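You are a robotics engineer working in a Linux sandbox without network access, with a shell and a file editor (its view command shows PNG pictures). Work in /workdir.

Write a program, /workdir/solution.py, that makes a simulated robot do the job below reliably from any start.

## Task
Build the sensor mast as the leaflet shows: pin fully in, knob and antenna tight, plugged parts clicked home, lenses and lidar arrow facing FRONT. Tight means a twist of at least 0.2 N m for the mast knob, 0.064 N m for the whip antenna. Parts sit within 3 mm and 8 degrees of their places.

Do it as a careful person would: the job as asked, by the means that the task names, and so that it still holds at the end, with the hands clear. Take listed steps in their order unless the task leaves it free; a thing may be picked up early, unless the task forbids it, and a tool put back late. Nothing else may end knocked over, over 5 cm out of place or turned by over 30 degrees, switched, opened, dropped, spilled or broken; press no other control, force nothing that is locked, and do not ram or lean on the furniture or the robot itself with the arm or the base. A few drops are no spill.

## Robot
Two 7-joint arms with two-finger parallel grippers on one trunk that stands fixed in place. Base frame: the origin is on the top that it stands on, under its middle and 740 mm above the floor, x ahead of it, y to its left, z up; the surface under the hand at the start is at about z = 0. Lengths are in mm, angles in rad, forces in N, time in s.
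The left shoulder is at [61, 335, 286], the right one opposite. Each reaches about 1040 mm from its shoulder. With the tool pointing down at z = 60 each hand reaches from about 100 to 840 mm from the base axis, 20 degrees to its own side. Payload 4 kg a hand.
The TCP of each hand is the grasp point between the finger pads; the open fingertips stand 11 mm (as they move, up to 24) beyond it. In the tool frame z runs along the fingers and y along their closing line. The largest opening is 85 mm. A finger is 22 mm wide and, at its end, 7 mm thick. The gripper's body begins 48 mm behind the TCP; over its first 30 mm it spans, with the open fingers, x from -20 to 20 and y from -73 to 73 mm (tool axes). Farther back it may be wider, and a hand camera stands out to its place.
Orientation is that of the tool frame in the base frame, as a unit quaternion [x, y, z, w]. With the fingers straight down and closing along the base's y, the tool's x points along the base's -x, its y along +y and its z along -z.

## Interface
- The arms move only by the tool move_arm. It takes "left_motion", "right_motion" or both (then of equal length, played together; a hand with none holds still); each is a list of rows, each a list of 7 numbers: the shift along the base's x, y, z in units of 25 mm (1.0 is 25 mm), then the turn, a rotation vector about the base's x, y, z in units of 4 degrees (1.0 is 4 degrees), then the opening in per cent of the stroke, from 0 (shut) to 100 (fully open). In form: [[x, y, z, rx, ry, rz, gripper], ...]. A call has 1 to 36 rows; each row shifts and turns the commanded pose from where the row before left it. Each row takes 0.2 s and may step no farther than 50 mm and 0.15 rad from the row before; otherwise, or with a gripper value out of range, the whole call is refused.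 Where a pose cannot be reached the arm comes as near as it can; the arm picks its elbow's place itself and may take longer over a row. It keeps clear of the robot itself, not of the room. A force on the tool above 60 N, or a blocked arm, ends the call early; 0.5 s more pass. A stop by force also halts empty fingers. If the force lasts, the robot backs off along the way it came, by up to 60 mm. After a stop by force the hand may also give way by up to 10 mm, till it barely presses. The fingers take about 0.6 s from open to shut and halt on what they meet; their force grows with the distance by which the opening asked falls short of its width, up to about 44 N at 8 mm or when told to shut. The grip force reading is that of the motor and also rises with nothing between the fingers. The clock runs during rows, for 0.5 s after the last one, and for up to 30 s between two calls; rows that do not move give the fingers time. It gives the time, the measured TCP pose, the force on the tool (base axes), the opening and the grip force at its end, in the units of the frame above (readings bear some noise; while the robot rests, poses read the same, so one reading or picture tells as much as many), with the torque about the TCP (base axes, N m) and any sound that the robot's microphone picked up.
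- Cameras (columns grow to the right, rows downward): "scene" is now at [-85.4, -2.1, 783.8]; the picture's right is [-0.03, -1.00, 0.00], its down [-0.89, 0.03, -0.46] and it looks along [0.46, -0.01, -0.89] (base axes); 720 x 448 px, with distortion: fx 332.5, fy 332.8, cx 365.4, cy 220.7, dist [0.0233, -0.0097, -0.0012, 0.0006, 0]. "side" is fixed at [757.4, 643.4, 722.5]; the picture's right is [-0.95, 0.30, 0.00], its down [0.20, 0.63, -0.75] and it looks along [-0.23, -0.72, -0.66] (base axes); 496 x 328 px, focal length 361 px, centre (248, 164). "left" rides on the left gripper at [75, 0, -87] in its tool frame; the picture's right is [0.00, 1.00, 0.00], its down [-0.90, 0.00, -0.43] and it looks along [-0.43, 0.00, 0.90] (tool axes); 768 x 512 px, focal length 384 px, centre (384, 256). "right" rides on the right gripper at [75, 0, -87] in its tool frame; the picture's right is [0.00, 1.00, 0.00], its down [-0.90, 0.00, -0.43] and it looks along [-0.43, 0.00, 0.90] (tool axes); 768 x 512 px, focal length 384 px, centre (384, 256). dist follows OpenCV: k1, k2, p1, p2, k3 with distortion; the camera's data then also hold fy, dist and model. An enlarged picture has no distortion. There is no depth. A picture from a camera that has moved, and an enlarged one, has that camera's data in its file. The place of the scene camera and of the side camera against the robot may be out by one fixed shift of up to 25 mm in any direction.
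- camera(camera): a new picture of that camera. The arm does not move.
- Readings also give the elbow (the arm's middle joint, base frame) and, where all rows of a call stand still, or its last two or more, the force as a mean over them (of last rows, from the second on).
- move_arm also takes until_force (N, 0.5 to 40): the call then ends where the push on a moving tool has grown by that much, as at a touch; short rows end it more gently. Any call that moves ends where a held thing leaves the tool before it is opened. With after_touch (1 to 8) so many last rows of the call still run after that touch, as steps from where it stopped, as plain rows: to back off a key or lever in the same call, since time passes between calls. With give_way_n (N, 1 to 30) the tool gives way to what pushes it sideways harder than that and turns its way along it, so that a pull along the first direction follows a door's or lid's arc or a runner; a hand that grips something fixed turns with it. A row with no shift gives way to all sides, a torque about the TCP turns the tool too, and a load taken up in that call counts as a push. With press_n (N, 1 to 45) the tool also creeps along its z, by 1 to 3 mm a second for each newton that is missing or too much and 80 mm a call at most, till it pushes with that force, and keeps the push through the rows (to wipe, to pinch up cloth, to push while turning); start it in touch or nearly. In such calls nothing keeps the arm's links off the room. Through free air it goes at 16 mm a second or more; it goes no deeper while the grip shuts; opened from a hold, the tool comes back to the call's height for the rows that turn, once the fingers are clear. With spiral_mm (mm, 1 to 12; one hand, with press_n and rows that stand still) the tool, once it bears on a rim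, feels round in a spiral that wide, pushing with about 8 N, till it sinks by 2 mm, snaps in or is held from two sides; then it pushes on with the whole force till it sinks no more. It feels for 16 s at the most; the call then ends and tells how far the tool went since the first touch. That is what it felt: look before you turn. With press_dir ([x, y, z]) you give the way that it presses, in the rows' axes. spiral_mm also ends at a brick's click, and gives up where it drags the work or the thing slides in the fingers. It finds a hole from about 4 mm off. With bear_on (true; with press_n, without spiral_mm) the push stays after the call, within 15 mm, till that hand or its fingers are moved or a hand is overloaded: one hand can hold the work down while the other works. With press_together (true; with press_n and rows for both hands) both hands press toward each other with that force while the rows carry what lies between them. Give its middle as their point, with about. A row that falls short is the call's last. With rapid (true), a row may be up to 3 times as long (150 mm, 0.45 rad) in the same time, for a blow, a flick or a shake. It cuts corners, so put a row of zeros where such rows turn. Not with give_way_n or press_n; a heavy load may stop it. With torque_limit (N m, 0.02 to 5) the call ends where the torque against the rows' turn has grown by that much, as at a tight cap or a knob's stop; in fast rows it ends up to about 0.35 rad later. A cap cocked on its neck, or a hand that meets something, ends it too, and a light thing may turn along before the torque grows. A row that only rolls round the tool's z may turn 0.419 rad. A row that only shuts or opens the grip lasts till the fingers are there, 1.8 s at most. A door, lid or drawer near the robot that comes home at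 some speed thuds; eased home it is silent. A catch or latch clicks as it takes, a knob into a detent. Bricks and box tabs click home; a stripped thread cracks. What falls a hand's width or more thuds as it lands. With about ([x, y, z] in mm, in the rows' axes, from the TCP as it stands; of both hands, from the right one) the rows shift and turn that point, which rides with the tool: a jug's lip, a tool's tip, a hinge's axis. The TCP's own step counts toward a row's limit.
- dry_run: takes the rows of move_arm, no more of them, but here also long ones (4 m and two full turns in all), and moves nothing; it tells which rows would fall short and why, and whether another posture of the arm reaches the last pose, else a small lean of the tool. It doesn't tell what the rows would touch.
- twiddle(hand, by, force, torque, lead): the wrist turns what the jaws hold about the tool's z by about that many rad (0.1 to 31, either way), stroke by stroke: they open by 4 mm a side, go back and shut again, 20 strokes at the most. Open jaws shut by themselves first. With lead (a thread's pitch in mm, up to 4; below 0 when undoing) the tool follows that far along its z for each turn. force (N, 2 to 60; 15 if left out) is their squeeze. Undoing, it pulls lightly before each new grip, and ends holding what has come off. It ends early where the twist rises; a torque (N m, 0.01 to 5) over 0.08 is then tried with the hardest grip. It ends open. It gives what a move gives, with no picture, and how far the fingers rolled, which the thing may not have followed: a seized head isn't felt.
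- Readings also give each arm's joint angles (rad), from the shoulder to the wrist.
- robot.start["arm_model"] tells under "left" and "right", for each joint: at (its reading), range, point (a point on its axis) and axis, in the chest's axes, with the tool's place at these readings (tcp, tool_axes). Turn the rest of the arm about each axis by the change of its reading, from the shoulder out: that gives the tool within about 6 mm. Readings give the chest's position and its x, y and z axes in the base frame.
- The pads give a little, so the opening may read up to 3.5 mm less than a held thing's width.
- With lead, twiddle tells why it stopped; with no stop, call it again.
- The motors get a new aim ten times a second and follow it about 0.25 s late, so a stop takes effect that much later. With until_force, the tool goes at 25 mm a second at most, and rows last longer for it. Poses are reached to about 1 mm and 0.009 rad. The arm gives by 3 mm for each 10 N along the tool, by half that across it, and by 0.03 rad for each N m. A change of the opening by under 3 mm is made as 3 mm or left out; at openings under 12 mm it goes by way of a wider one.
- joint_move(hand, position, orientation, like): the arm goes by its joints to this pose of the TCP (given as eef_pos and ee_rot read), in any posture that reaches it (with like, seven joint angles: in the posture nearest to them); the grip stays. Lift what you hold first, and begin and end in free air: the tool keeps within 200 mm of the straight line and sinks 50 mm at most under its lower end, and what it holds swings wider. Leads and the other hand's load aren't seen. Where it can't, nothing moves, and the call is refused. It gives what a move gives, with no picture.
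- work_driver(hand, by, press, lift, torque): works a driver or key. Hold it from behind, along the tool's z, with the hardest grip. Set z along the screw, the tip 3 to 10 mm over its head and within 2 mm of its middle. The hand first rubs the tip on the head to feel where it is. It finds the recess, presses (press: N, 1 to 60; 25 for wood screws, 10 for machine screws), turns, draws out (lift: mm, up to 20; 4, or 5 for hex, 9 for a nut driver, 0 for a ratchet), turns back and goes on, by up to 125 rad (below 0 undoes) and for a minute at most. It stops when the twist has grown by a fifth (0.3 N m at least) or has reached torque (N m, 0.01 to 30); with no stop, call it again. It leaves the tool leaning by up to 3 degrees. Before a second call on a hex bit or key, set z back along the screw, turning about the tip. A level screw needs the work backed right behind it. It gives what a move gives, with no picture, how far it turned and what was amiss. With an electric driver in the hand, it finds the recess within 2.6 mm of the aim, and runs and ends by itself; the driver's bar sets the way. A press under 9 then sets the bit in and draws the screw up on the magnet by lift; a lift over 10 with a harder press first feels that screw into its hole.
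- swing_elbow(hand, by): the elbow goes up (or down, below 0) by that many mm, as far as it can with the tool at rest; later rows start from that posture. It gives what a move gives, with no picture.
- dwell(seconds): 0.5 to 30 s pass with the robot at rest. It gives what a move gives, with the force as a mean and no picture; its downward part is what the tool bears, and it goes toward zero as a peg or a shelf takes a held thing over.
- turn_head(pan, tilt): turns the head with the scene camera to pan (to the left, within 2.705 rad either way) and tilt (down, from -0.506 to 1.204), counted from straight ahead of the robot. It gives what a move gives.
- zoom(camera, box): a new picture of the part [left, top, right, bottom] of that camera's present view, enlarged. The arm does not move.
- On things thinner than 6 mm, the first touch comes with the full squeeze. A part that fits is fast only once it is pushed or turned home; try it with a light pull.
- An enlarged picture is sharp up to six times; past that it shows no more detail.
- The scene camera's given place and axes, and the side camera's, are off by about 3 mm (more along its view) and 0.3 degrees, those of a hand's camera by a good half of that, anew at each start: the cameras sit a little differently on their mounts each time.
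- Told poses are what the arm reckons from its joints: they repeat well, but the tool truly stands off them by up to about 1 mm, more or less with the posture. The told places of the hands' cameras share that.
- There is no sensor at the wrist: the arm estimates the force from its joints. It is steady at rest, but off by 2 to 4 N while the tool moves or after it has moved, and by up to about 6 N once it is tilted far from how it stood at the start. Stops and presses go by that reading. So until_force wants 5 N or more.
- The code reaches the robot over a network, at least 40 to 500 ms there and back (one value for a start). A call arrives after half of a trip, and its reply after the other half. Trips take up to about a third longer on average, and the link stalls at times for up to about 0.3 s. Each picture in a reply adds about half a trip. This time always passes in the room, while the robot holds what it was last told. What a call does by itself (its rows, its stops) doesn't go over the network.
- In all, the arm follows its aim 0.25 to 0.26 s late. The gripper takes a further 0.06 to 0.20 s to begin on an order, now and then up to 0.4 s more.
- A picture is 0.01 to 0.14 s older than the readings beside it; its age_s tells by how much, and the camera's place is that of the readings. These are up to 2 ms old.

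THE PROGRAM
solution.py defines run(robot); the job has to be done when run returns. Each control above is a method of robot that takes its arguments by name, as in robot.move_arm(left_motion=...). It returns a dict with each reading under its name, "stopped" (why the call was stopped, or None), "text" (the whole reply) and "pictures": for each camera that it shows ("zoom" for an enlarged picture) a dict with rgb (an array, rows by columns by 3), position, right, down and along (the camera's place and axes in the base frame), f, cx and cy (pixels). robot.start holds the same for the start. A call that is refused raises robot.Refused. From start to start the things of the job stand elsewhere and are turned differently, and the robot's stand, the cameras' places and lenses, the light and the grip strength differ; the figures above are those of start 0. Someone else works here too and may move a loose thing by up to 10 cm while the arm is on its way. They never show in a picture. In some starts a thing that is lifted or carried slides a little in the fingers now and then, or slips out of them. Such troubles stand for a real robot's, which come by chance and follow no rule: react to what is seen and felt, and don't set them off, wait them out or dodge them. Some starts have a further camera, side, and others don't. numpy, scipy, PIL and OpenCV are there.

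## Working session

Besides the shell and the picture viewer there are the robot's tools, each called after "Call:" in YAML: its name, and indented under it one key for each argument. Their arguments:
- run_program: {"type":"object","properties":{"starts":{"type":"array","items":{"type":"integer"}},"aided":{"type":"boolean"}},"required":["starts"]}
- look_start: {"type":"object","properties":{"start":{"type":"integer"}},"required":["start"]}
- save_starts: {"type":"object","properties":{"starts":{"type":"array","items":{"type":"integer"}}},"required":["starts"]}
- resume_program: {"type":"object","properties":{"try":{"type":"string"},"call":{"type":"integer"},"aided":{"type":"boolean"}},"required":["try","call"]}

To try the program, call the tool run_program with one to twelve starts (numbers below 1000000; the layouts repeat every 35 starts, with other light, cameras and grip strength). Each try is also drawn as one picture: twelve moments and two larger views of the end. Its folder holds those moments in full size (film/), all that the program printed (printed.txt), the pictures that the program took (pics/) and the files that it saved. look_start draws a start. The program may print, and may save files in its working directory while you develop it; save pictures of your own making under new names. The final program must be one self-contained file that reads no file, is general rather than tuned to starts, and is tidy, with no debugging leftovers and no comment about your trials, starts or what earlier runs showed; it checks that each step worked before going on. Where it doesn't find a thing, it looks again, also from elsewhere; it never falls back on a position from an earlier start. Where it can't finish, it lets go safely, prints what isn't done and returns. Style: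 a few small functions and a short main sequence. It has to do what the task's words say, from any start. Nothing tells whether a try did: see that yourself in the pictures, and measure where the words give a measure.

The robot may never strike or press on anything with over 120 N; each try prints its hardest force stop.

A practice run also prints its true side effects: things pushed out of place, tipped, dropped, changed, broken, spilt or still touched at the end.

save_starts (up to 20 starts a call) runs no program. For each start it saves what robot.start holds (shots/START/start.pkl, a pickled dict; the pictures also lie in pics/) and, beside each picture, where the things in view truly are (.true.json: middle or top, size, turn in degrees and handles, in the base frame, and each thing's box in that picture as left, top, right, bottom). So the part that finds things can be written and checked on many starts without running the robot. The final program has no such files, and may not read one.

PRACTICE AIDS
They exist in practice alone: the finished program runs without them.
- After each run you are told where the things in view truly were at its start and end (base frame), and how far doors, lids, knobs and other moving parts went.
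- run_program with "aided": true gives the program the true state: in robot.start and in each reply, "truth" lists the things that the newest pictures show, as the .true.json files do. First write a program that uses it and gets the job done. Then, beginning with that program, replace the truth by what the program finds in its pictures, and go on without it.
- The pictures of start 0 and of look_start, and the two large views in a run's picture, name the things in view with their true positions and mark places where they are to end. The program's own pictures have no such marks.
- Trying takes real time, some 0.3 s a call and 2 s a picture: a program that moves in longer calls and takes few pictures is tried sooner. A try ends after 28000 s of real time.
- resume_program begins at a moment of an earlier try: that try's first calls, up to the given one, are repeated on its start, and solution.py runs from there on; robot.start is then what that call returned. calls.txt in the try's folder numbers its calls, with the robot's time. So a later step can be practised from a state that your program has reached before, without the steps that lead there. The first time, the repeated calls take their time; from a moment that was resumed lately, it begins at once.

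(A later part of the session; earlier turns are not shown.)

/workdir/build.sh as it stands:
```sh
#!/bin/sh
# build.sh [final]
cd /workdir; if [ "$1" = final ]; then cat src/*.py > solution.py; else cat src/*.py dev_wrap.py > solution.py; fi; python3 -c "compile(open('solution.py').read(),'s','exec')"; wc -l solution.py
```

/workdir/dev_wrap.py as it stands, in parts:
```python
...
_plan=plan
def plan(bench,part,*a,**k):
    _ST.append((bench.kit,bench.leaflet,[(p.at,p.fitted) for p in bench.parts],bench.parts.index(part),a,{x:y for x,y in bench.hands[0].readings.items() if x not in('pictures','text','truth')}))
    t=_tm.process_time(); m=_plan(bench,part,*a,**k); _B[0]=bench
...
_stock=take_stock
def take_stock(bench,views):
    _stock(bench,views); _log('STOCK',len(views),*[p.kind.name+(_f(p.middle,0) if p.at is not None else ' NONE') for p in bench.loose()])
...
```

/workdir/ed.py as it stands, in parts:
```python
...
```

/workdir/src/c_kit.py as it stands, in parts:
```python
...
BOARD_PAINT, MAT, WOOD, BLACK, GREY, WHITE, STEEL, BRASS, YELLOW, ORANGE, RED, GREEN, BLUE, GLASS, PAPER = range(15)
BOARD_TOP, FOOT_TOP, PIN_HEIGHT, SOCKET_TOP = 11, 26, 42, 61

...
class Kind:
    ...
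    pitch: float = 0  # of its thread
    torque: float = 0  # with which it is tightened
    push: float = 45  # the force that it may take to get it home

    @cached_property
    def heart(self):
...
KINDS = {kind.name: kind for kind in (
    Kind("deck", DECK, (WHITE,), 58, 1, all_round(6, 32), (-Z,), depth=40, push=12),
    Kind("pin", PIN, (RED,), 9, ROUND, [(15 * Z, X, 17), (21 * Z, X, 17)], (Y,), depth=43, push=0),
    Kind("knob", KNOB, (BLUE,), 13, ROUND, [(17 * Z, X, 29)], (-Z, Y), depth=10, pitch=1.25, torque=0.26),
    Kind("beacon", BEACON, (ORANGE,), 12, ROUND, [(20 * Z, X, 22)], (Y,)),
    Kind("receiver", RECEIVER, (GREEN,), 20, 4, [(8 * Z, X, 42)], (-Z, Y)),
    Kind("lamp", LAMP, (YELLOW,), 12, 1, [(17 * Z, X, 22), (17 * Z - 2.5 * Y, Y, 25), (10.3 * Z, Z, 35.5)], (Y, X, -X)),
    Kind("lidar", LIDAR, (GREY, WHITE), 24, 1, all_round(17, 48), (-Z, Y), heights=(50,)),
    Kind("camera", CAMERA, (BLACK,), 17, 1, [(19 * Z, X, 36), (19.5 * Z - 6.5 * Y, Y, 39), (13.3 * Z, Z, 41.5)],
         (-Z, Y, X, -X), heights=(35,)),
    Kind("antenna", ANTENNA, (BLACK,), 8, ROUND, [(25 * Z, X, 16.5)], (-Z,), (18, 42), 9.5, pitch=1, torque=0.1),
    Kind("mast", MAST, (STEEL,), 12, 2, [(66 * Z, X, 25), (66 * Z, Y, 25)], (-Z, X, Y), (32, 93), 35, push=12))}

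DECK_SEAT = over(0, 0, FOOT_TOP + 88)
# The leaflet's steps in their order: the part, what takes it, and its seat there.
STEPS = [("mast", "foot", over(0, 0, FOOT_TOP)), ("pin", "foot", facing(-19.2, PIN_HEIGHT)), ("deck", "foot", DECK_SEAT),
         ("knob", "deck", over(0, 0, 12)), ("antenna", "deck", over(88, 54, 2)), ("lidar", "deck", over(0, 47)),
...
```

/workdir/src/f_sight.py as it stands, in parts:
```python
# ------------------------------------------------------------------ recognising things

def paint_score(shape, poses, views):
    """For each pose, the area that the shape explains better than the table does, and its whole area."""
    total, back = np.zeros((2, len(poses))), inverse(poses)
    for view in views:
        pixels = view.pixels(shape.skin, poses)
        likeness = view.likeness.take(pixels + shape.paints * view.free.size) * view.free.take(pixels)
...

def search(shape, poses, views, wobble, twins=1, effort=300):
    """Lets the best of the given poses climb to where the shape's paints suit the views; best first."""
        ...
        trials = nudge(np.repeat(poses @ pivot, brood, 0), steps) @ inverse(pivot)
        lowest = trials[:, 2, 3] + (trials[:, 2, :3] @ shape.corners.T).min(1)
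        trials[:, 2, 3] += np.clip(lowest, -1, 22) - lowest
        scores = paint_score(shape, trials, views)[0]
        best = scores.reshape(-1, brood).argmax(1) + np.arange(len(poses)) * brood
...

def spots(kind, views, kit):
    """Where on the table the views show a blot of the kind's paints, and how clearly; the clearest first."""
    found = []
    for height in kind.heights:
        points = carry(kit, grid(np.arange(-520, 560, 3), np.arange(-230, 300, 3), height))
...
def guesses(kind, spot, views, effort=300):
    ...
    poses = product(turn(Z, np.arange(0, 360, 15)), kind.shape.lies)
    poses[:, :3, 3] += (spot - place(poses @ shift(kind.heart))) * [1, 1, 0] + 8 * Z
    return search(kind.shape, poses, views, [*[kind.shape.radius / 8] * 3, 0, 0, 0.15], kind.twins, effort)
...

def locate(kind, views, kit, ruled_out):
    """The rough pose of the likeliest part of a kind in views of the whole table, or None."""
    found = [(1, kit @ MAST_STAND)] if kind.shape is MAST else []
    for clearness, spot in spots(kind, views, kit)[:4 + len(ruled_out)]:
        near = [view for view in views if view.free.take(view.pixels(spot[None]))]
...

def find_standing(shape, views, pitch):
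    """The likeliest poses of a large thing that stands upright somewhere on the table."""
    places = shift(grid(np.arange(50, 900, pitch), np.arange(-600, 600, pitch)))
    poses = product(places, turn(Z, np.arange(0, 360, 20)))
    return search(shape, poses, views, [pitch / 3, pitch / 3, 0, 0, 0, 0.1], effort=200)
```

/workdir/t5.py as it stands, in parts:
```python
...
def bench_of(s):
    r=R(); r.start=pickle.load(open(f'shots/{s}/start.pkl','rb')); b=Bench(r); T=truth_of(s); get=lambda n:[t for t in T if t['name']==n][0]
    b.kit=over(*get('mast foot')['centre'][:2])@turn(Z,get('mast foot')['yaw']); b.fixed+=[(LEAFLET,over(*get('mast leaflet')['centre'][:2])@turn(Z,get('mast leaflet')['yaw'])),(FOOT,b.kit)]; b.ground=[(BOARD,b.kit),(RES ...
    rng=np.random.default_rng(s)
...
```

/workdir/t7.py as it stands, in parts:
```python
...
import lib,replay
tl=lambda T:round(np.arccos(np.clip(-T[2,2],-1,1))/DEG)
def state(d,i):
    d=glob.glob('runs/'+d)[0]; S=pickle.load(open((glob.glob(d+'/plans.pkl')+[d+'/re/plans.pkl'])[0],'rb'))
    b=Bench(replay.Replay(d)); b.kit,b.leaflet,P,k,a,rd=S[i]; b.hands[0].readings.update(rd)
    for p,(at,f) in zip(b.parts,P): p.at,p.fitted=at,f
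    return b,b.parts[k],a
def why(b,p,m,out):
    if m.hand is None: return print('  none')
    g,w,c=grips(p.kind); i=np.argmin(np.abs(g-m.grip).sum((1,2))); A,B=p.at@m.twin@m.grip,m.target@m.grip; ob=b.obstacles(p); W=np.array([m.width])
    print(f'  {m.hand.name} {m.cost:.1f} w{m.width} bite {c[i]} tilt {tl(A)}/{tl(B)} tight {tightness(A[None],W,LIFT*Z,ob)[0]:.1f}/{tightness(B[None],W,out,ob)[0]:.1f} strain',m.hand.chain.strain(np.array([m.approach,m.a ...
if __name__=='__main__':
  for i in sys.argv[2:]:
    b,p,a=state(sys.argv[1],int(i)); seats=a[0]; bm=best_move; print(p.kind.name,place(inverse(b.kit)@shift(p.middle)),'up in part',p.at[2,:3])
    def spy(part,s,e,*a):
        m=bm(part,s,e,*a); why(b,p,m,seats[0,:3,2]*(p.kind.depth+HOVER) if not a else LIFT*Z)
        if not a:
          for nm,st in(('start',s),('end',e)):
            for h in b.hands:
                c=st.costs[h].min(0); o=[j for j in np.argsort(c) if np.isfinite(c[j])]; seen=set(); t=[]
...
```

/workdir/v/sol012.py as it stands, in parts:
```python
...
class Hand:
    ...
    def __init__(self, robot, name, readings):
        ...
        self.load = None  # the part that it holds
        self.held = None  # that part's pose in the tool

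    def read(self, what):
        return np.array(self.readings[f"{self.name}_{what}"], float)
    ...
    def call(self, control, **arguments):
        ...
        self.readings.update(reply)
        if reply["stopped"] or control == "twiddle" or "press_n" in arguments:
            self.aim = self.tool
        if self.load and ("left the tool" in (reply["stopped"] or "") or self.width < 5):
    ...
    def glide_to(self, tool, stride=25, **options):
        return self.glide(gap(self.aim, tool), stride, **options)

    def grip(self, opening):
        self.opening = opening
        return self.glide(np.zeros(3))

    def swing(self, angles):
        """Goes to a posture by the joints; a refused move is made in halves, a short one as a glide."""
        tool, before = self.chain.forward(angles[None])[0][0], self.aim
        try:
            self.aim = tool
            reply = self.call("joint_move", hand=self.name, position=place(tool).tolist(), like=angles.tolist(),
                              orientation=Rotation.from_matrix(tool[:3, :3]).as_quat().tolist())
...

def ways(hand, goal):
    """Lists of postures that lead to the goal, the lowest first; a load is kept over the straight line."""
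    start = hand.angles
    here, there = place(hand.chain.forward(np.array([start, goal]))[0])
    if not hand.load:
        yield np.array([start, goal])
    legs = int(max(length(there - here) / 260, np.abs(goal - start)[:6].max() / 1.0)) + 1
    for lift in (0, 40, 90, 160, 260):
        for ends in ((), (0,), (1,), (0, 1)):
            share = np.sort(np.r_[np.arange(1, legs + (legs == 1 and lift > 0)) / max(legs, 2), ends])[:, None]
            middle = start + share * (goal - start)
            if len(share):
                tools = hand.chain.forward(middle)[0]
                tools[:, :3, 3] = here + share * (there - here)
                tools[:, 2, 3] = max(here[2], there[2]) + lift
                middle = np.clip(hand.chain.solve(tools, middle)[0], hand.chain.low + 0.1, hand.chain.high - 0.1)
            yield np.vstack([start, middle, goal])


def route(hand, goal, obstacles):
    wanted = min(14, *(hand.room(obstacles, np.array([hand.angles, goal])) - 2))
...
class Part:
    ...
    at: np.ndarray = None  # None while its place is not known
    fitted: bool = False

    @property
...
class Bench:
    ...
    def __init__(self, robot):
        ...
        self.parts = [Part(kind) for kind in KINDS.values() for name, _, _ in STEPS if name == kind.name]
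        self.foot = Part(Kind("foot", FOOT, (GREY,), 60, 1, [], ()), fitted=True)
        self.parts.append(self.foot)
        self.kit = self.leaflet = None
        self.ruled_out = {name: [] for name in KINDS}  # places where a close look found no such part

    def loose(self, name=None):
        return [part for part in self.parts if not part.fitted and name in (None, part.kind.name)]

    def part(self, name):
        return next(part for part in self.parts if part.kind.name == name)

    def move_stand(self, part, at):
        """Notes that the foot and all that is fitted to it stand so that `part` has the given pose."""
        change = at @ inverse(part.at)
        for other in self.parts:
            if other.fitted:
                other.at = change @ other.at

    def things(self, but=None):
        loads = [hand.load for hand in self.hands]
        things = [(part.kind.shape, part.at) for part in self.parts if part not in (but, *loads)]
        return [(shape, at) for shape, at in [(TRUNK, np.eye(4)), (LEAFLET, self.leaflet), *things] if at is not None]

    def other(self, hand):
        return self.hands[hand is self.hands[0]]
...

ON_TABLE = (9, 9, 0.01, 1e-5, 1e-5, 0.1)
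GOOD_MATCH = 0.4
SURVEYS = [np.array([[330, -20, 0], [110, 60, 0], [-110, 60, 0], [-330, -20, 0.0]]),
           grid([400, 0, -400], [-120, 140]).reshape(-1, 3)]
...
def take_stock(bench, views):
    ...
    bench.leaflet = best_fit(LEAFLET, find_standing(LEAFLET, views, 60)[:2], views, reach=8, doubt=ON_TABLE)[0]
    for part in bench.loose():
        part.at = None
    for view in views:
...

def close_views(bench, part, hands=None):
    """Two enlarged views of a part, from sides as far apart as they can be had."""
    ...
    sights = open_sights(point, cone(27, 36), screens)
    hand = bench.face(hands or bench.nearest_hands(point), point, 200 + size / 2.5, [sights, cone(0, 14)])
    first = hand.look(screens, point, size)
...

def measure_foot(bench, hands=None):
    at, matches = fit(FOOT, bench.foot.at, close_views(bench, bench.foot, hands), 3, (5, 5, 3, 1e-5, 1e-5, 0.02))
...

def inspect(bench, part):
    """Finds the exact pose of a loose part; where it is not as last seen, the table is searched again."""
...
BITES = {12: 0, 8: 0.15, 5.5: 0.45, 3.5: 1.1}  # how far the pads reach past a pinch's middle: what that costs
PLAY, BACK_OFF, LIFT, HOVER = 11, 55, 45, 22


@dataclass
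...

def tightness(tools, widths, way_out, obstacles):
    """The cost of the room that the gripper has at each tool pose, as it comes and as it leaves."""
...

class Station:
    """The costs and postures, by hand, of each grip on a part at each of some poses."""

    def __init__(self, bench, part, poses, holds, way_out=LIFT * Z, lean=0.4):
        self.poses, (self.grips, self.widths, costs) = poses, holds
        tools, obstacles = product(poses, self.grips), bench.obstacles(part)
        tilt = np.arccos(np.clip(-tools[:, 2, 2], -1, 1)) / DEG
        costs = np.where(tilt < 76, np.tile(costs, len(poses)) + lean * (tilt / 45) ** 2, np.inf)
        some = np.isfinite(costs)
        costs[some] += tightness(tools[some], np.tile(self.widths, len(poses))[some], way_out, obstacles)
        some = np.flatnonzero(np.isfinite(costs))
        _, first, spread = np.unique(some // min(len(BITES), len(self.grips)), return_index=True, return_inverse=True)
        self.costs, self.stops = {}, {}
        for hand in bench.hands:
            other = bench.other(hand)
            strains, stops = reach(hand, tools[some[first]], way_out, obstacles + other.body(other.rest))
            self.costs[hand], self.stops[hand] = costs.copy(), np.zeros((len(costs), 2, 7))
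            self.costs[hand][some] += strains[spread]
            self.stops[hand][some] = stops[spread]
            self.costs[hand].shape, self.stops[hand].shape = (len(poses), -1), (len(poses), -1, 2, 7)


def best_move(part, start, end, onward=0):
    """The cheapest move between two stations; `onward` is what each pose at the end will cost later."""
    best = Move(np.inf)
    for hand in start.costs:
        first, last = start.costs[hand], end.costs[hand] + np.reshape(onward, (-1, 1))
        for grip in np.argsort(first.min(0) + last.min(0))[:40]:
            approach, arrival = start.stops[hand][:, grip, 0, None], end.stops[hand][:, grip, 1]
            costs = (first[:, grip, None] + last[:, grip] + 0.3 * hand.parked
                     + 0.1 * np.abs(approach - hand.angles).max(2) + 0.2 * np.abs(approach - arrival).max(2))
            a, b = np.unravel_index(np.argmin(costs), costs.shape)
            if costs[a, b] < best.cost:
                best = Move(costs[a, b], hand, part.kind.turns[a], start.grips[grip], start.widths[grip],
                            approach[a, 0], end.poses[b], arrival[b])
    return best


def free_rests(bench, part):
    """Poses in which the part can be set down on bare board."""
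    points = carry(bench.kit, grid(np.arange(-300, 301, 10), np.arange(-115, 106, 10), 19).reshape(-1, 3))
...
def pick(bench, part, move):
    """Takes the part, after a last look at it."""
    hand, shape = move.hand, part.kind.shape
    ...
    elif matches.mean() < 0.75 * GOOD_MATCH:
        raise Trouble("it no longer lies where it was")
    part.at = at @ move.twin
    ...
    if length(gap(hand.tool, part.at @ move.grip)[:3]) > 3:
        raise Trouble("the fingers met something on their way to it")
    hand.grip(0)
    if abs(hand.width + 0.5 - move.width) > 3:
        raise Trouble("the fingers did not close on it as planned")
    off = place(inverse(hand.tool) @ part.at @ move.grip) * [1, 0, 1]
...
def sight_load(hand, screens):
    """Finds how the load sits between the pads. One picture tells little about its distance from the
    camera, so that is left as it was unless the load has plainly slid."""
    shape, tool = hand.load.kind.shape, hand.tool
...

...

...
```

View /workdir/v/m.png

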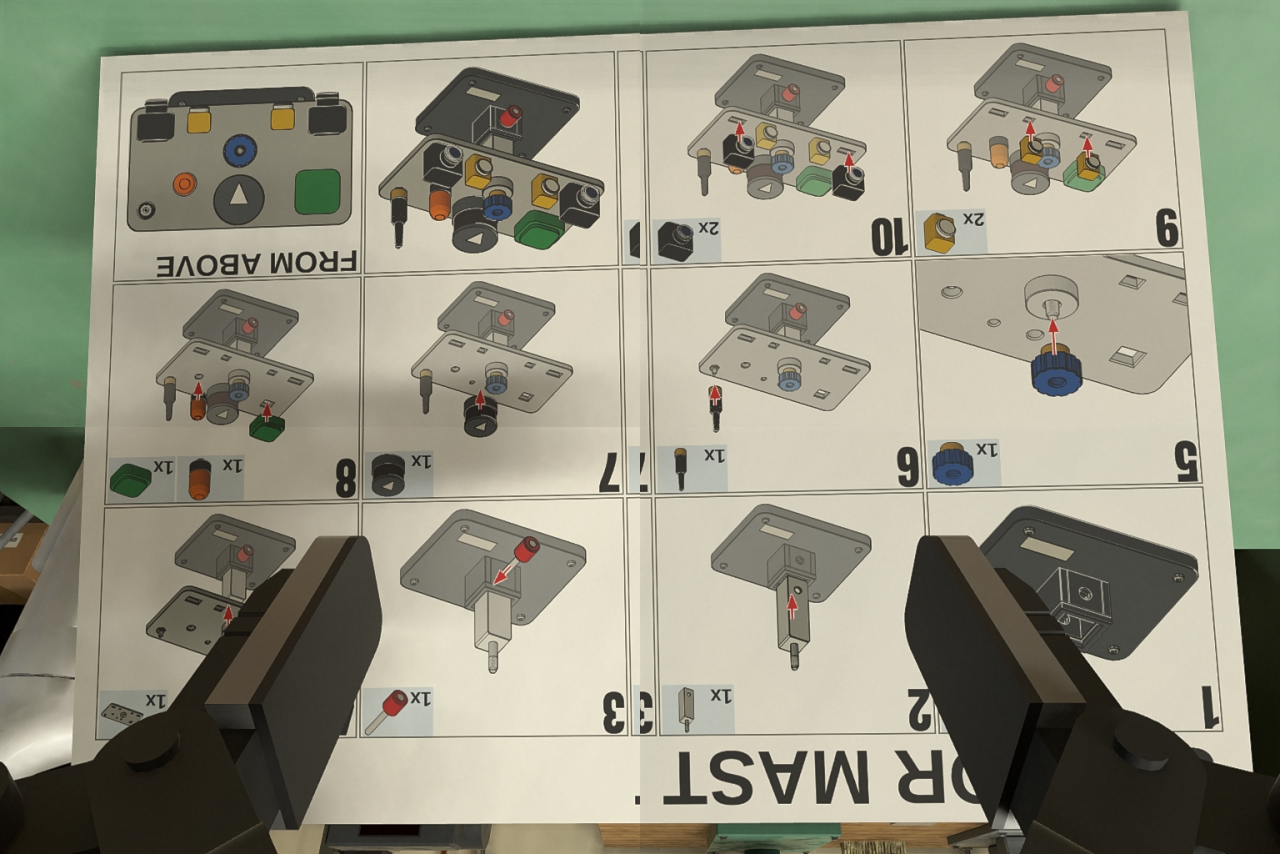

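```bash
cd /workdir && python3 - <<'E'
from ed import F
k=F('c_kit')
k.rep("""    torque: float = 0  # with which it is tightened
    push: float = 45  # the force that it may take to get it home
""","""    torque: float = 0  # with which it is tightened
    run_down: float = 0  # about how many rad it takes to screw it on
    clicks: bool = False
""")
k.rep("depth=40, push=12)","depth=40)").rep("depth=43, push=0)","depth=43)").rep("(32, 93), 35, push=12)","(32, 93), 35)")
k.rep("""(-Z, Y), depth=10, pitch=1.25, torque=0.26),""","""(-Z, Y),
         depth=10, pitch=1.25, torque=0.32, run_down=38),""")
k.rep("""(18, 42), 9.5, pitch=1, torque=0.1),""","""(18, 42),
         depth=9.5, pitch=1, torque=0.12, run_down=19),""")
k.rep("[(20 * Z, X, 22)], (Y,))","[(20 * Z, X, 22)], (Y,), clicks=True)").rep("[(8 * Z, X, 42)], (-Z, Y))","[(8 * Z, X, 42)], (-Z, Y), clicks=True)")
k.rep("(10.3 * Z, Z, 35.5)], (Y, X, -X)),","(10.3 * Z, Z, 35.5)],\n         (Y, X, -X), clicks=True),").rep("heights=(35,))","heights=(35,), clicks=True)")
k.rep("BOARD_TOP, FOOT_TOP, PIN_HEIGHT, SOCKET_TOP = 11, 26, 42, 61","BOARD_TOP, FOOT_TOP, PIN_HEIGHT, SOCKET_TOP, DECK_TOP = 11, 26, 42, 61, 114")
k.rep("DECK_SEAT = over(0, 0, FOOT_TOP + 88)\n","PIN_SEAT = facing(-19.2, PIN_HEIGHT)\n").rep('("pin", "foot", facing(-19.2, PIN_HEIGHT)), ("deck", "foot", DECK_SEAT)','("pin", "foot", PIN_SEAT), ("deck", "foot", over(0, 0, DECK_TOP))')

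s=F('f_sight')
s.rep("""        lowest = trials[:, 2, 3] + (trials[:, 2, :3] @ shape.corners.T).min(1)
        trials[:, 2, 3] += np.clip(lowest, -1, 22) - lowest
""","""        if wobble[2]:
            lowest = trials[:, 2, 3] + (trials[:, 2, :3] @ shape.corners.T).min(1)
            trials[:, 2, 3] += np.clip(lowest, storey(lowest) - 1, storey(lowest) + FOOT_TOP) - lowest
""")
s.rep("def search(shape,",'''def storey(height):
    """About the height of what lies under a thing: the table or the mounted deck."""
    return np.where(height > 100, DECK_TOP - 5, 0)


def search(shape,''')
s.rep("def spots(kind, views, kit):","def spots(kind, views, kit, heights):").rep("for height in kind.heights:","for height in heights:")
s.rep("* [1, 1, 0] + 8 * Z","* [1, 1, 0] + (storey(spot[2]) + 8) * Z")
s.rep("def locate(kind, views, kit, ruled_out):","def locate(kind, views, kit, ruled_out, upstairs):").rep("""    for clearness, spot in spots(kind, views, kit)[:4 + len(ruled_out)]:""","""    heights = [*kind.heights, *[kind.heights[0] + DECK_TOP - BOARD_TOP] * upstairs]
    for clearness, spot in spots(kind, views, kit, heights)[:4 + len(ruled_out)]:""")
s.cut("def find_standing",None,'''def find_standing(shape, views, pitch):
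    """The likeliest poses of a large thing that stands upright somewhere on the table."""
    places = shift(grid(np.arange(50, 900, pitch), np.arange(-600, 600, pitch)))
    poses = product(places, turn(Z, np.arange(0, 360, 20)))
    return search(shape, poses, views, [pitch / 3, pitch / 3, 0, 0, 0, 0.1], effort=200)


def find_again(shape, at, views, reach):
    """The pose of a level thing that may have been pushed some way."""
    span = np.arange(-120, 121, 20)
    poses = product(at, shift(grid(span, span)), turn(Z, [-20, 0, 20]))
    rough = search(shape, poses, views, [7, 7, 0, 0, 0, 0.1], effort=100)[0]
    return best_fit(shape, [at, rough], views, reach=reach, doubt=ON_TABLE)[0]


''')
s.rep("recognising things\n\n","recognising things\n\nON_TABLE = (9, 9, 0.01, 1e-5, 1e-5, 0.1)  # the doubt about a thing that stands level at a known height\nGOOD_MATCH = 0.4\n\n\n")

g=F('g_hand')
g.rep("""        return self.glide(gap(self.aim, tool), stride, **options)
""","""        reply = self.glide(gap(self.aim, tool), stride, **options)
        if not options and length(gap(self.tool, tool)[:3]) > 5:
            raise NoWay(f"the {self.name} arm falls short of its aim")
        return reply
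""")
g.cut("def ways(hand","def route",'''def ways(hand, goal):
    """Lists of postures that lead to the goal, the lowest and straightest first."""
    start = hand.angles
    here, there = place(hand.chain.forward(np.array([start, goal]))[0])
    if not hand.load:
        yield np.array([start, goal])
    legs = int(max(length(there - here) / 260, np.abs(goal - start)[:6].max() / 1.0)) + 1
    swerves = [0 * X, *turn(Z, np.arange(0, 360, 45))[:, :3, 0] * 60]
    for swerve, lift, ends in itertools.product(swerves, (0, 40, 90, 160, 260), ((), (0,), (1,), (0, 1))):
        share = np.sort(np.r_[np.arange(1, legs + (legs == 1 and lift > 0)) / max(legs, 2), ends])[:, None]
        middle = start + share * (goal - start)
        if len(share):
            tools = hand.chain.forward(middle)[0]
            tools[:, :3, 3] = here + share * (there - here) + swerve
            tools[:, 2, 3] = max(here[2], there[2]) + lift
            middle = np.clip(hand.chain.solve(tools, middle)[0], hand.chain.low + 0.1, hand.chain.high - 0.1)
        yield np.vstack([start, middle, goal])


''')

b=F('h_bench')
b.rep("    fitted: bool = False\n","    host: object = None  # the part to which it is fitted\n    clicked: bool = False\n")
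b.rep("[], ()), fitted=True)","[], ()))")
b.rep("found no such part\n","found no such part\n        self.shunned = []  # tool poses of moves that went wrong\n")
b.rep("        self.parts.append(self.foot)\n","")
b.cut("    def loose(self","    def other(self",'''    def loose(self, name=None):
        return [part for part in self.parts if not part.host and name in (None, part.kind.name)]

    def part(self, name):
        return next(part for part in (self.foot, *self.parts) if part.kind.name == name)

    def move(self, part, at):
        """Notes a part's new pose; what is fitted to it goes along."""
        change, part.at = at @ inverse(part.at), at
        for other in self.parts:
            if other.host is part:
                self.move(other, change @ other.at)

    def things(self, but=None):
        loads = [hand.load for hand in self.hands]
        things = [(part.kind.shape, part.at) for part in (self.foot, *self.parts) if part not in (but, *loads)]
        return [(shape, at) for shape, at in [(TRUNK, np.eye(4)), (LEAFLET, self.leaflet), *things] if at is not None]

''')
b.rep("ON_TABLE = (9, 9, 0.01, 1e-5, 1e-5, 0.1)\nGOOD_MATCH = 0.4\n","")
b.cut("def take_stock","def close_views",'''def find_large_things(bench, views):
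    """Finds the leaflet, and follows the board and the foot if they have been pushed."""
    for view in views:
        view.reset()
    bench.leaflet = best_fit(LEAFLET, find_standing(LEAFLET, views, 60)[:2], views, reach=8, doubt=ON_TABLE)[0]
    for view in views:
        view.blank(LEAFLET, bench.leaflet)
    bench.kit = find_again(BOARD, bench.kit, views, 8)
    top = bench.foot if bench.loose("deck") else bench.part("deck")
    bench.move(bench.foot, find_again(top.kind.shape, top.at, views, 4) @ inverse(top.at) @ bench.foot.at)


def take_stock(bench, views, thorough):
    """Finds roughly where each loose part lies; if thorough, also on the foot and on the deck."""
    known = [(LABEL, bench.kit), (LEAFLET_SHADE, bench.leaflet), (TRUNK_SHADE, np.eye(4))]
    for part in bench.loose():
        part.at = None
    for open_tops in ((), (FOOT, DECK, LEAFLET_SHADE))[:1 + thorough]:
        for view in views:
            view.reset([(shape, at) for shape, at in known + bench.things() if shape not in open_tops])
        for part in bench.loose():
            if part.at is None:
                part.at = locate(part.kind, views, bench.kit, bench.ruled_out[part.kind.name], bool(open_tops))
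                for view in views if part.at is not None else ():
                    view.blank(part.kind.shape, part.at)


def survey(bench, thorough=False):
    """Looks the table over anew, and from further places while a part is missing."""
    views = []
    for places in SURVEYS:
        views += bench.overviews(carry(bench.kit, places))
        find_large_things(bench, views)
        take_stock(bench, views, places is SURVEYS[-1])
        if not thorough and all(part.at is not None for part in bench.parts):
            break
    return views


''')
b.cut("def measure_foot","def inspect","")
b.rep("def close_views(bench, part, hands=None):","def close_views(bench, part):").rep("hands or bench.nearest_hands(point)","bench.nearest_hands(point)")

p=F('i_plan')
p.rep("PLAY, BACK_OFF, LIFT, HOVER = 11, 55, 45, 22\n","PLAY, BACK_OFF, LIFT, HOVER = 11, 55, 45, 22\nREGRIP = 2  # the cost of setting a part down and taking it again\n")
p.rep("def tightness(",'''def touches(kind):
    """Like `grips`, for poses in which the shut fingertips touch the middle of a part's top."""
    leans = np.arange(-90, 91, 10)
    corners = np.outer(np.sign(leans), -5.85 * X) + (tip(0) - 5) * Z
    tools = product(over(0, 0, kind.shape.corners[:, 2].max() + 5), turn(Z, np.arange(0, 360, 15)),
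                    turn(Y, 180 + leans) @ shift(-corners))
    return tools, np.zeros(len(tools)), np.resize(np.square(leans / (10 if kind.clicks else 90)), len(tools))


def tightness(''')
p.cut("class Station","def free_rests",'''class Station:
    """The costs and postures, by hand, of each grip on a part at each of some poses."""

    def __init__(self, bench, part, poses, holds, way_out=LIFT * Z, lean=0.4):
        self.poses, self.way_out, (self.grips, self.widths, costs) = poses, way_out, holds
        tools, obstacles = product(poses, self.grips), bench.obstacles(part)
        tilt = np.arccos(np.clip(-tools[:, 2, 2], -1, 1)) / DEG
        costs = np.where(tilt < 76, np.tile(costs, len(poses)) + lean * (tilt / 45) ** 2, np.inf)
        for bad in bench.shunned:
            costs += 1.5 * np.exp(-np.square((tools - bad) / [0.6, 0.6, 0.6, 40]).sum((1, 2)))
        some = np.isfinite(costs)
        costs[some] += tightness(tools[some], np.tile(self.widths, len(poses))[some], way_out, obstacles)
        some = np.flatnonzero(np.isfinite(costs))
        turned = np.diff(tools[some, :3, :3], axis=0, prepend=0).round(5).any((1, 2))  # bites share a posture
        self.costs, self.stops, spread = {}, {}, np.cumsum(turned) - 1
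        for hand in bench.hands:
            other = bench.other(hand)
            strains, stops = reach(hand, tools[some[turned]], way_out, obstacles + other.body(other.rest))
            self.costs[hand], self.stops[hand] = costs.copy(), np.zeros((len(costs), 2, 7))
            self.costs[hand][some] += strains[spread]
            self.stops[hand][some] = stops[spread]
            self.costs[hand].shape, self.stops[hand].shape = (len(poses), -1), (len(poses), -1, 2, 7)

    def arrival(self, hand, which, grip):
        tool = shift(self.way_out) @ self.poses[which] @ self.grips[grip]
        return hand.chain.solve(tool[None], self.stops[hand][which, grip, 1:])[0][0]


def best_move(part, start, end, onward=0):
    """The cheapest move between two stations; `onward` is what each pose at the end will cost later."""
    best = Move(np.inf)
    for hand in start.costs:
        first, last = start.costs[hand], end.costs[hand] + np.reshape(onward, (-1, 1))
        for grip in np.argsort(first.min(0) + last.min(0))[:40]:
            approach, arrival = start.stops[hand][:, grip, 0, None], end.stops[hand][:, grip, 1]
            costs = (first[:, grip, None] + last[:, grip] + 0.3 * hand.parked
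                     + 0.1 * np.abs(approach - hand.angles).max(2) + 0.2 * np.abs(approach - arrival).max(2))
            a, b = np.unravel_index(np.argmin(costs), costs.shape)
            if costs[a, b] < best.cost:
                best = Move(costs[a, b], hand, part.kind.turns[a], start.grips[grip], start.widths[grip],
                            approach[a, 0], end.poses[b], end.arrival(hand, b, grip))
    return best


''')
p.cut("def plan(",None,'''def onward_costs(rests, end, twins):
    """For each pose at a rest, the cost of the further moves that bring the part to its seat."""
    later = np.full(len(rests.poses), np.inf)
    for _ in range(3):
        costs = [here + np.minimum(end.costs[hand].min(0), (here + later[:, None]).min(0))
                 for hand, here in rests.costs.items()]
        later = np.repeat(np.min(costs, (0, 2)).reshape(-1, twins).min(1), twins) + REGRIP
    return later


def plan(bench, part, seats):
    """The best move of a part to one of the seats, or to a rest from which it can be gripped better."""
    kind = part.kind
    tools, widths, costs = grips(kind)
    start = Station(bench, part, part.at @ kind.turns, (tools, widths, costs))
    straight = np.where((tools[:, 2, 2] < -0.999) | (kind.pitch == 0), costs, np.inf)
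    end = Station(bench, part, product(seats, kind.turns), (tools, widths, straight),
                  seats[0, :3, 2] * (kind.depth + HOVER), lean=0.8)
    move, turns = best_move(part, start, end), kind.turns[::max(kind.twins // 4, 1)]
    useful = np.isfinite(np.vstack([*start.costs.values(), *end.costs.values()])).any(0)
    for dear, some in ((5.5, useful), (11, True)):
        if move.cost > dear:
            holds = tools, widths, np.where(some, costs, np.inf)
            rests = Station(bench, part, product(free_rests(bench, part), turns), holds)
            detour = best_move(part, start, rests, onward_costs(rests, end, len(turns)))
            if detour.cost < move.cost:
                move, detour.aside = detour, True
    return move


''')
E
cat > src/j_job.py <<'E'
# ------------------------------------------------------------------ handling the parts

def look_at(hand, shape, at, screens):
    return hand.look(screens, place(at @ shift(shape.middle)), 2 * shape.radius + 30)


def pick(bench, part, move):
    """Takes the part, after a last look at it."""
    hand, shape = move.hand, part.kind.shape
    hand.grip(move.width + PLAY)
    bench.go(hand, move.approach)
    view = look_at(hand, shape, part.at, bench.things(part))
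    at, matches = fit(shape, part.at, [view], 2, (1.5, 1.5, 0.1, 0.005, 0.005, 0.02))
    if view.sees(carry(part.at, shape.rough.skin)).mean() < 0.5:
        at = part.at
    elif matches.mean() < 0.75 * GOOD_MATCH:
        raise Trouble("it no longer lies where it was")
    part.at = at @ move.twin
    hand.glide_to(part.at @ move.grip @ shift(-35 * Z))
    hand.glide_to(part.at @ move.grip, 5, until_force=14)
    if length(gap(hand.tool, part.at @ move.grip)[:3]) > 3:
        raise Trouble("the fingers met something on their way to it")
    hand.grip(0)
    if abs(hand.width + 0.5 - move.width) > 3:
        raise Trouble("the fingers did not close on it as planned")
    off = place(inverse(hand.tool) @ part.at @ move.grip) * [1, 0, 1]
    hand.load, hand.held = part, shift(off) @ inverse(move.grip)
    if hand.glide(LIFT * Z, 5, until_force=20)["stopped"]:
        let_go(hand)
        raise Trouble("it does not come free")


def sight_load(hand, screens):
    """Finds how the load sits between the pads. One picture tells little about its distance from the
    camera, so that is left as it was unless the load has plainly slid."""
    shape, tool = hand.load.kind.shape, hand.tool
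    view = look_at(hand, shape, hand.load_at, screens)
    at, matches = fit(shape, hand.load_at, [view], 1.5, (2, 0.5, 0.1, 0.01, 0.03, 0.02), (tool @ turn(Y, -36))[:3, :3])
    match, slide = matches.mean(), length(carry(at, shape.corners) - carry(hand.load_at, shape.corners)).max()
    if match < 1.25 * GOOD_MATCH or slide > 3:
        slides = product(shift(np.array([0 * X, 4 * X, -4 * X, 5 * Z, 10 * Z])), turn(Y, [0, -12, 12]))
        at, match = best_fit(shape, tool @ slides @ hand.held, [view], reach=1.5, axes=tool[:3, :3],
                             doubt=(2, 0.5, 2, 0.01, 0.08, 0.03))
    if match < 0.75 * GOOD_MATCH:
        raise Trouble("it does not sit in the fingers as it should")
    hand.held = inverse(tool) @ at


def let_go(hand):
    if hand.load:
        hand.load.at, hand.load = hand.load_at, None
    if not hand.opening:
        hand.grip(hand.width + PLAY)
    hand.glide(-BACK_OFF * hand.tool[:3, 2], 14)


def set_down(hand, target):
    hand.glide_to(shift(12 * Z) @ target @ inverse(hand.held), 5, until_force=10)
    hand.glide(-20 * Z, 1.5, until_force=7)
    let_go(hand)


def put_back(bench, hand):
    """Sets the load down where it was taken, or on bare board if it came off a peg or cannot go back."""
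    part, poses = hand.load, np.vstack([hand.load.at[None], free_rests(bench, hand.load)])
    rests = Station(bench, part, poses, (inverse(hand.held)[None], np.array([hand.width]), np.zeros(1)))
    costs = rests.costs[hand][:, 0] + np.eye(len(poses))[0] * (4 if part.kind.pitch else -4)
    for best in np.argsort(costs)[:min(6, np.isfinite(costs).sum())]:
        with contextlib.suppress(NoWay):
            bench.go(hand, rests.arrival(hand, best, 0))
            return set_down(hand, poses[best])
    hand.glide(-hand.tool[2, 3] * Z, 3, until_force=7)
    let_go(hand)


def clear_hands(bench):
    """Sets down what a hand still holds, and draws it back into free air."""
    for hand in bench.hands:
        with contextlib.suppress(Trouble):
            if hand.load:
                put_back(bench, hand)
            elif hand.room(bench.obstacles(), hand.angles[None]) < 6:
                let_go(hand)


# ------------------------------------------------------------------ fitting the parts

def peek(bench, hand, host):
    """Shifts the hand aside until its camera sees the host past the load."""
    offsets = grid(*[np.arange(-160, 161, 40)] * 2).reshape(-1, 3)
    view, points = hand.look([(hand.load.kind.shape, hand.load_at)]), carry(host.at, host.kind.shape.rough.skin)
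    seen = np.array([view.sees(points - offset).mean() for offset in offsets])
    angles, reached = hand.chain.solve(shift(offsets) @ hand.tool, np.tile(hand.angles, (len(offsets), 1)))
    free = reached & (hand.room(bench.obstacles(), angles) > 10)
    hand.glide(offsets[np.argmax(free * seen - length(offsets) / 400)], 15)


def sight_host(bench, hand, host):
    """Finds the foot or the deck anew, as this hand's camera sees it."""
    view = hand.look(bench.things(host) + ([(hand.load.kind.shape, hand.load_at)] if hand.load else []))
    at, matches = fit(host.kind.shape, host.at, [view], 2.5, (1.5, 1.5, 0.7, 0.003, 0.003, 0.02))
    if matches.mean() < GOOD_MATCH:
        raise Trouble(f"the {host.kind.name} is not where it was")
    bench.move(host, at)


def line_up(bench, hand, host, seat):
    """Brings the load to just outside its seat."""
    hover = hand.aim
    if hand.load.kind.shape is DECK:
        peek(bench, hand, host)
    sight_host(bench, hand, host)
    if hand.aim is not hover:
        hand.glide_to(hover, 15)
    sight_load(hand, bench.things())
    kind, tool = hand.load.kind, host.at @ seat @ inverse(hand.held)
    askew = kind.pitch and length(carry(hand.held, np.outer([0, 25], Z))[:, :2]).max() > 2
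    if askew or clearance(bench.obstacles(), carry(tool, gripper_points(round(hand.width))[0])).min() < -1:
        raise Trouble("it has slid too far in the fingers")
    hand.glide_to(host.at @ seat @ shift((kind.depth + 5) * Z) @ inverse(hand.held), 6)


def press(hand, way, force, **options):
    return hand.glide(0 * Z, rest=9, press_n=force, press_dir=unit(way).tolist(), **options)


def enter(bench, hand, host, seat):
    """Feeds the load into its seat; where it is blocked, it draws back, looks again and feels round."""
    part = hand.load
    for tries, lift in enumerate((0, 1, -1, 2, -2) if part.kind.shape is PIN else (0, 0, 0)):
        line_up(bench, hand, host, shift(lift * Z) @ seat)
        home = host.at @ shift(lift * Z) @ seat
        reply = hand.glide_to(home @ shift(-1.5 * Z) @ inverse(hand.held), 3, until_force=9)
        if reply["stopped"] and tries and part.kind.shape is not PIN:
            press(hand, -Z, 10, spiral_mm=4)
        if abs(place(inverse(home) @ hand.load_at)[2] + 1) < 4.5:
            return
        hand.glide_to(home @ shift((part.kind.depth + HOVER) * Z) @ inverse(hand.held), 8)
    raise Trouble("it does not enter its seat")


def click_home(bench, hand, part, forces):
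    """Presses harder and harder until the plug clicks, leaning a little inward so that the foot stays down."""
    height, inward = hand.tool[2, 3], place(bench.foot.at) - 900 * Z - place(part.at)
    for force in forces:
        if hand.clicked or hand.tool[2, 3] < height - 10:
            break
        press(hand, inward, force, give_way_n=2)
    part.clicked = hand.clicked


def screw_on(hand, home):
    """Sets the load on its stud and turns it tight; if it binds too soon, it is undone again."""
    part, kind, rolled, stop = hand.load, hand.load.kind, 0, None
    hand.glide(-home[:3, 2] * 12, 2, until_force=7)
    hand.load, part.at = None, home
    while not stop and rolled < 2 * kind.run_down + 10:
        reply = hand.twiddle(30, torque=kind.torque, lead=kind.pitch)
        rolled, stop = rolled + reply["fingers rolled"], reply["stopped"]
    if "twist" not in (stop or ""):
        raise Trouble("it does not come tight")
    if rolled < kind.run_down / 2:
        hand.twiddle(-rolled - 4, lead=-kind.pitch)
        raise Trouble("it binds before it is down")


def check_seated(bench, hand, part, host, seat):
    """Looks whether the part sits in its seat, in doubt also from other sides."""
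    if part.kind.shape is not DECK:
        with contextlib.suppress(Trouble):
            sight_host(bench, hand, host)
    shape, part.at = part.kind.shape, host.at @ seat
    for again in (False, True):
        views = close_views(bench, part) if again else [look_at(hand, shape, part.at, bench.things(part))]
        at, match = best_fit(shape, part.at @ shift(np.outer([0, 3, 6], Z)), views, reach=1 + again,
                             axes=part.at[:3, :3], doubt=(0.2 + again, 0.2 + again, 3, 0.01, 0.01, 0.03))
        if match > 0.75 * GOOD_MATCH and place(inverse(part.at) @ at)[2] < 4:
            return
    raise Trouble("it is not to be seen in its seat")


def fingertip_push(bench, part):
    """Pushes a fitted part fully home with the shut fingertips."""
    station = Station(bench, part, part.at[None], touches(part.kind), part.at[:3, 2] * HOVER)
    move = best_move(part, station, station)
    if move.hand is None:
        raise Trouble("no hand can reach its top")
    hand = move.hand
    bench.shunned.append(part.at @ move.grip)
    hand.grip(0)
    bench.go(hand, move.arrival)
    sight_host(bench, hand, part.host)
    hand.glide_to(part.at @ shift(10 * Z) @ move.grip, 5, until_force=9)
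    hand.glide_to(part.at @ shift(-1.5 * Z) @ move.grip, 1, until_force=9)
    short = place(inverse(part.at) @ hand.tool @ inverse(move.grip))[2]
    if part.kind.clicks:
        click_home(bench, hand, part, (20, 27, 33, 39, 45, 45))
    hand.glide(station.way_out, 8)
    if not part.clicked if part.kind.clicks else short > 1.5:
        raise Trouble("it does not go fully home")


def advance(bench, part, host, seats):
    """Moves a part into one of the seats, or to where it can be gripped better."""
    inspect(bench, part)
    move = plan(bench, part, host.at @ seats)
    if move.hand is None:
        raise Trouble("there is no room to grip it")
    hand, seat = move.hand, inverse(host.at) @ move.target
    bench.shunned += [part.at @ move.twin @ move.grip, move.target @ move.grip]
    pick(bench, part, move)
    bench.go(hand, move.arrival)
    if move.aside:
        sight_load(hand, bench.things())
        return set_down(hand, move.target)
    if part.kind.pitch:
        line_up(bench, hand, host, seat)
        screw_on(hand, host.at @ seat)
    else:
        enter(bench, hand, host, seat)
        part.at = host.at @ seat
        if part.kind.clicks:
            click_home(bench, hand, part, (12, 20))
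        elif part.kind.shape is not PIN:
            press(hand, -Z, 12)
    let_go(hand)
    check_seated(bench, hand, part, host, seat)
    part.host = host


# ------------------------------------------------------------------ the job

def install(bench, name):
    """Fits a loose part of the kind into one of its free seats."""
    part = bench.loose(name)[0]
    bench.parts.append(bench.parts.pop(bench.parts.index(part)))  # after a failure its twin goes first
    host = bench.part(next(host for kind, host, _ in STEPS if kind == name))
    taken = [place(inverse(host.at) @ other.at) for other in bench.parts if other.host is host]
    seats = [seat for kind, _, seat in STEPS if kind == name and all(length(place(seat) - at) > 5 for at in taken)]
    for _ in range(6):
        advance(bench, part, host, np.array(seats))
        if part.host:
            return part
    raise Trouble("no grip leads to its seat")


def persist(bench, what, step, subject, tries):
    """Tries a step several times; after each trouble the hands are cleared and the table is looked over."""
    bench.shunned.clear()
    for again in range(tries):
        try:
            if again:
                survey(bench)
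            return step(bench, subject)
        except Trouble as trouble:
            print(f"{what}: {trouble}")
            clear_hands(bench)
    raise Trouble(f"gave up on the {what}")


def look_round(bench):
    for hand in bench.hands:
        hand.glide((400 - hand.tool[2, 3]) * Z, 40)
        hand.calibrate()
    aim_cameras(bench, find_kit(bench) + survey(bench) + close_views(bench, bench.foot))


def run(robot):
    bench = Bench(robot)
    try:
        look_round(bench)
        for name, _, _ in STEPS:
            part = persist(bench, name, install, name, 6)
            if part.kind.clicks and not part.clicked:
                persist(bench, f"click of the {name}", fingertip_push, part, 3)
        persist(bench, "last push of the pin", fingertip_push, bench.part("pin"), 3)
        print("The sensor mast is built.")
    except Trouble as trouble:
        print(f"Not finished: {trouble}. Still loose: {[part.kind.name for part in bench.loose()]}")
    for hand in bench.hands:
        with contextlib.suppress(Trouble):
            travel(hand, hand.rest, bench.obstacles() + bench.other(hand).body())


E
python3 - <<'E'
from ed import F
g=F('g_hand')
g.rep("""that part's pose in the tool
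""","""that part's pose in the tool
        self.clicked = False  # whether a click was heard since the fingers last moved
""")
g.rep("""        if reply["stopped"] or control == "twiddle" or "press_n" in arguments:
""","""        self.clicked |= any(sound in (reply.get("heard") or "") for sound in ("snap", "click"))
        if reply["stopped"] or "press_n" in arguments:
""")
g.rep("""        self.opening = opening
        return self.glide(np.zeros(3))
""","""        self.opening = opening
        self.glide(np.zeros(3))
        self.clicked = False

    def twiddle(self, by, **options):
        reply = self.call("twiddle", hand=self.name, by=by, **options)
        self.aim, self.opening = self.tool, self.width if by > 0 else 0
        return reply
""")
F('h_bench').rep("        for part in bench.loose():\n            if part.at is None:","        for part in [part for name in KINDS for part in bench.loose(name)]:\n            if part.at is None:")
F('dev_wrap.py').rep("[(p.at,p.fitted) for p in bench.parts],bench.parts.index(part)","[(p.kind.name,p.at,p.host and p.host.kind.name) for p in (bench.foot,*bench.parts)],bench.parts.index(part)")
F('t7.py').rep("    for p,(at,f) in zip(b.parts,P): p.at,p.fitted=at,f\n","    b.foot.at=P[0][1]; b.parts=[Part(KINDS[n],at) for n,at,_ in P[1:]]\n    for p,(_,_,h) in zip(b.parts,P[1:]): p.host=h and b.part(h)\n")
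t=F('t5.py')
t.rep("b.fixed+=[(LEAFLET,over(*get('mast leaflet')['centre'][:2])@turn(Z,get('mast leaflet')['yaw'])),(FOOT,b.kit)]; b.ground=[(BOARD,b.kit),(RESTS,b.kit)]","b.leaflet=over(*get('mast leaflet')['centre'][:2])@turn(Z,get('mast leaflet')['yaw']); b.foot.at=b.kit")
t.cut("if __name__",None,'''tl=lambda T:round(np.arccos(np.clip(-T[2,2],-1,1))/DEG)
if __name__=='__main__':
  for s in eval(sys.argv[1]):
    b=bench_of(s); steps=list(STEPS); out=[]; t0=time.time(); n=0
    while steps:
        name,host,_=steps[0]; H=b.part(host); seats=H.at@np.array([x for o,_,x in steps if o==name]); p=b.loose(name)[0]
        if p.at is None: out.append(name+'?'); p.at=seats[0]; p.host=H; steps.pop(0); continue
        m=plan(b,p,seats); n+=1
        if m.hand is None or n>4: out.append(f'{name} FAIL {place(inverse(b.kit)@shift(p.middle)).round()}'); m.target=seats[0]; m.aside=False
        elif m.cost>5.5 or m.aside: out.append(f'{name[:4]}{"*"*m.aside}{m.cost:.0f}')
        p.at=m.target
        if not m.aside:
            p.host=H; n=0; steps.pop(np.argmin(length(place(seats)-place(p.at))))
            for q in [p]*p.kind.clicks+[b.part('pin')]*(not steps):
                st=Station(b,q,q.at[None],touches(q.kind),q.at[:3,2]*HOVER); m=best_move(q,st,st)
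                if m.cost>3 or q is not p: out.append(f'push {q.kind.name} {m.cost:.1f} {m.hand and tl(q.at@m.grip)}')
    print(s,', '.join(out),f'{time.time()-t0:.0f}s',flush=True)
''')
E
./build.sh
export OMP_NUM_THREADS=1; (timeout 560 python3 t5.py 'range(0,35,2)' > v/p0.txt 2>&1 & timeout 560 python3 t5.py 'range(1,35,2)' > v/p1.txt 2>&1; wait); cat v/p0.txt v/p1.txt
```

```text
1674 solution.py
0 beac6, lamp*11, came*3, came*7, push pin 4.6 20 38s
2 lamp*8, lamp*8, push pin 2.3 30 33s
4 lamp*7, lamp*7, push pin 6.1 20 33s
6 lamp*8, lamp*7, push pin 1.8 30 27s
8 lamp*12, lamp*7, lamp FAIL [ 166. -181.   15.], push pin 1.8 30 43s
10 lamp*11, lamp6, lamp*9, came*8, push pin 1.8 30 29s
12 lamp*7, lamp*8, push pin 6.1 20 26s
14 knob*4, lamp*6, lamp*7, push pin 2.0 30 41s
16 lamp7, lamp6, push pin 1.8 30 24s
18 lamp6, came*4, push pin 1.8 30 27s
20 beac6, lamp6, lamp FAIL [ 200. -138.   22.], push pin 6.0 20 33s
22 lamp*8, lamp*6, push pin 2.3 30 31s
24 lamp*13, lamp6, came*3, push pin 6.5 20 36s
26 lamp FAIL [-378.  -57.   11.], push pin 2.3 30 35s
28 lamp*8, lamp*7, push pin 2.3 30 30s
30 lamp*8, lamp*10, came*12, came*5, push pin 1.8 30 41s
1 beac7, lamp*8, came*4, push pin inf None 31s
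3 beac*8, push pin inf None 24s
5 knob*4, lamp*8, lamp*9, push pin 2.3 30 38s
7 push pin 6.1 20 25s
9 knob*4, beac*7, lamp*7, lamp*11, push pin 2.3 30 47s
11 knob*4, beac*8, lamp*8, lamp FAIL [369.  37.  19.], came*4, push pin inf None 44s
13 beac7, lamp*6, push pin inf None 25s
15 knob*3, lamp*7, lamp*8, came*5, came*5, push pin 1.8 30 38s
17 beac7, lamp*9, push pin inf None 24s
19 beac*7, push pin 2.3 30 29s
21 beac7, push pin inf None 22s
23 lamp*8, lamp*8, push pin 2.3 30 32s
25 beac7, lamp*7, lamp6, came*8, came*5, push pin inf None 34s
27 lamp FAIL [-292. -172.   20.], came*6, push pin 1.8 30 31s
29 lamp FAIL [-383. -108.   11.], lamp*7, push pin 2.3 30 34s
31 beac6, lamp FAIL [-380. -124.   13.], lamp*9, push pin 2.3 30 39s
```

```bash
cd /workdir && python3 - <<'E'
from ed import F
p=F('i_plan')
p.rep("BITES = {12: 0, 8: 0.15, 5.5: 0.45, 3.5: 1.1}  # how far the pads reach past a pinch's middle: what that costs","# How far the pads reach past a pinch's middle, and what that costs; the last two suit flat sides only.\nBITES = {12: 0, 8: 0.15, 5.5: 0.45, 3.5: 1.1, 0: 2.5, -3.5: 4}").rep("= 11, 55, 45, 22","= 8, 55, 45, 22")
p.rep("""        tools, widths = tools + list(some)""","""        fouls |= np.resize(list(BITES), len(some)) < (-4 if kind.flat_sides else 1)
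        tools, widths = tools + list(some)""")
k=F('c_kit')
k.rep("    clicks: bool = False\n","    clicks: bool = False\n    flat_sides: bool = False\n").rep("(Y, X, -X), clicks=True)","(Y, X, -X), clicks=True, flat_sides=True)").rep("(-Z, Y), clicks=True)","(-Z, Y), clicks=True, flat_sides=True)").rep("heights=(35,), clicks=True)","heights=(35,), clicks=True, flat_sides=True)")
E
cat > t.py <<'E'
from t5 import *
for s in (1,4):
    b=bench_of(s)
    for n,host,seat in STEPS: p=b.loose(n)[0]; p.at=b.part(host).at@seat; p.host=b.part(host)
    q=b.part('pin'); g,w,c=touches(q.kind); T=q.at@g; out=q.at[:3,2]*HOVER; ob=b.obstacles(q)
    t=tightness(T,w,out,ob); ok=np.flatnonzero(np.isfinite(t)&(T[:,2,2]<-.24)); print(place(q.at),len(ok),np.diff(b.hands[0].chain.points[[1,3,5],2]),b.hands[0].chain.tool[2,3]-b.hands[0].chain.points[5,2])
    for i in ok:
        if abs(i%19-9)>=6:
            r=[(len(h.chain.postures(T[i][None])[0]),reach(h,T[i][None],out,ob)[0][0].round(1).item()) for h in b.hands]
            if s==1 or r[0][0]: print(i//19*15,(i%19-9)*10,tl(T[i]),t[i].round(1),r,end=' | ')
    print()
E
OMP_NUM_THREADS=1 python3 t.py
```

```text
[ 614.2 -200.    42. ] 17 [420.78 314.33] 309.50020532919893
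75 60 33 0.4 [(0, inf), (0, inf)] | 90 60 30 0.1 [(0, inf), (0, inf)] | 90 70 20 1.0 [(7, inf), (0, inf)] | 105 60 33 0.4 [(0, inf), (0, inf)] | 120 60 41 1.2 [(0, inf), (0, inf)] | 255 -60 33 0.4 [(0, inf), (0, inf)] | 270 -70 20 1.0 [(7, inf), (0, inf)] | 270 -60 30 0.1 [(0, inf), (0, inf)] | 285 -60 33 0.4 [(0, inf), (0, inf)] | 
[ 564.2 -150.    42. ] 17 [420.79 314.38] 309.50001190757894
90 60 30 0.1 [(7, inf), (0, inf)] | 90 70 20 1.0 [(7, 1.2), (0, inf)] | 105 60 33 0.4 [(6, inf), (0, inf)] | 120 60 41 1.2 [(7, 3.3), (0, inf)] | 270 -70 20 1.0 [(7, 1.5), (0, inf)] | 270 -60 30 0.1 [(7, inf), (0, inf)] | 285 -60 33 0.4 [(6, inf), (0, inf)] | 
```

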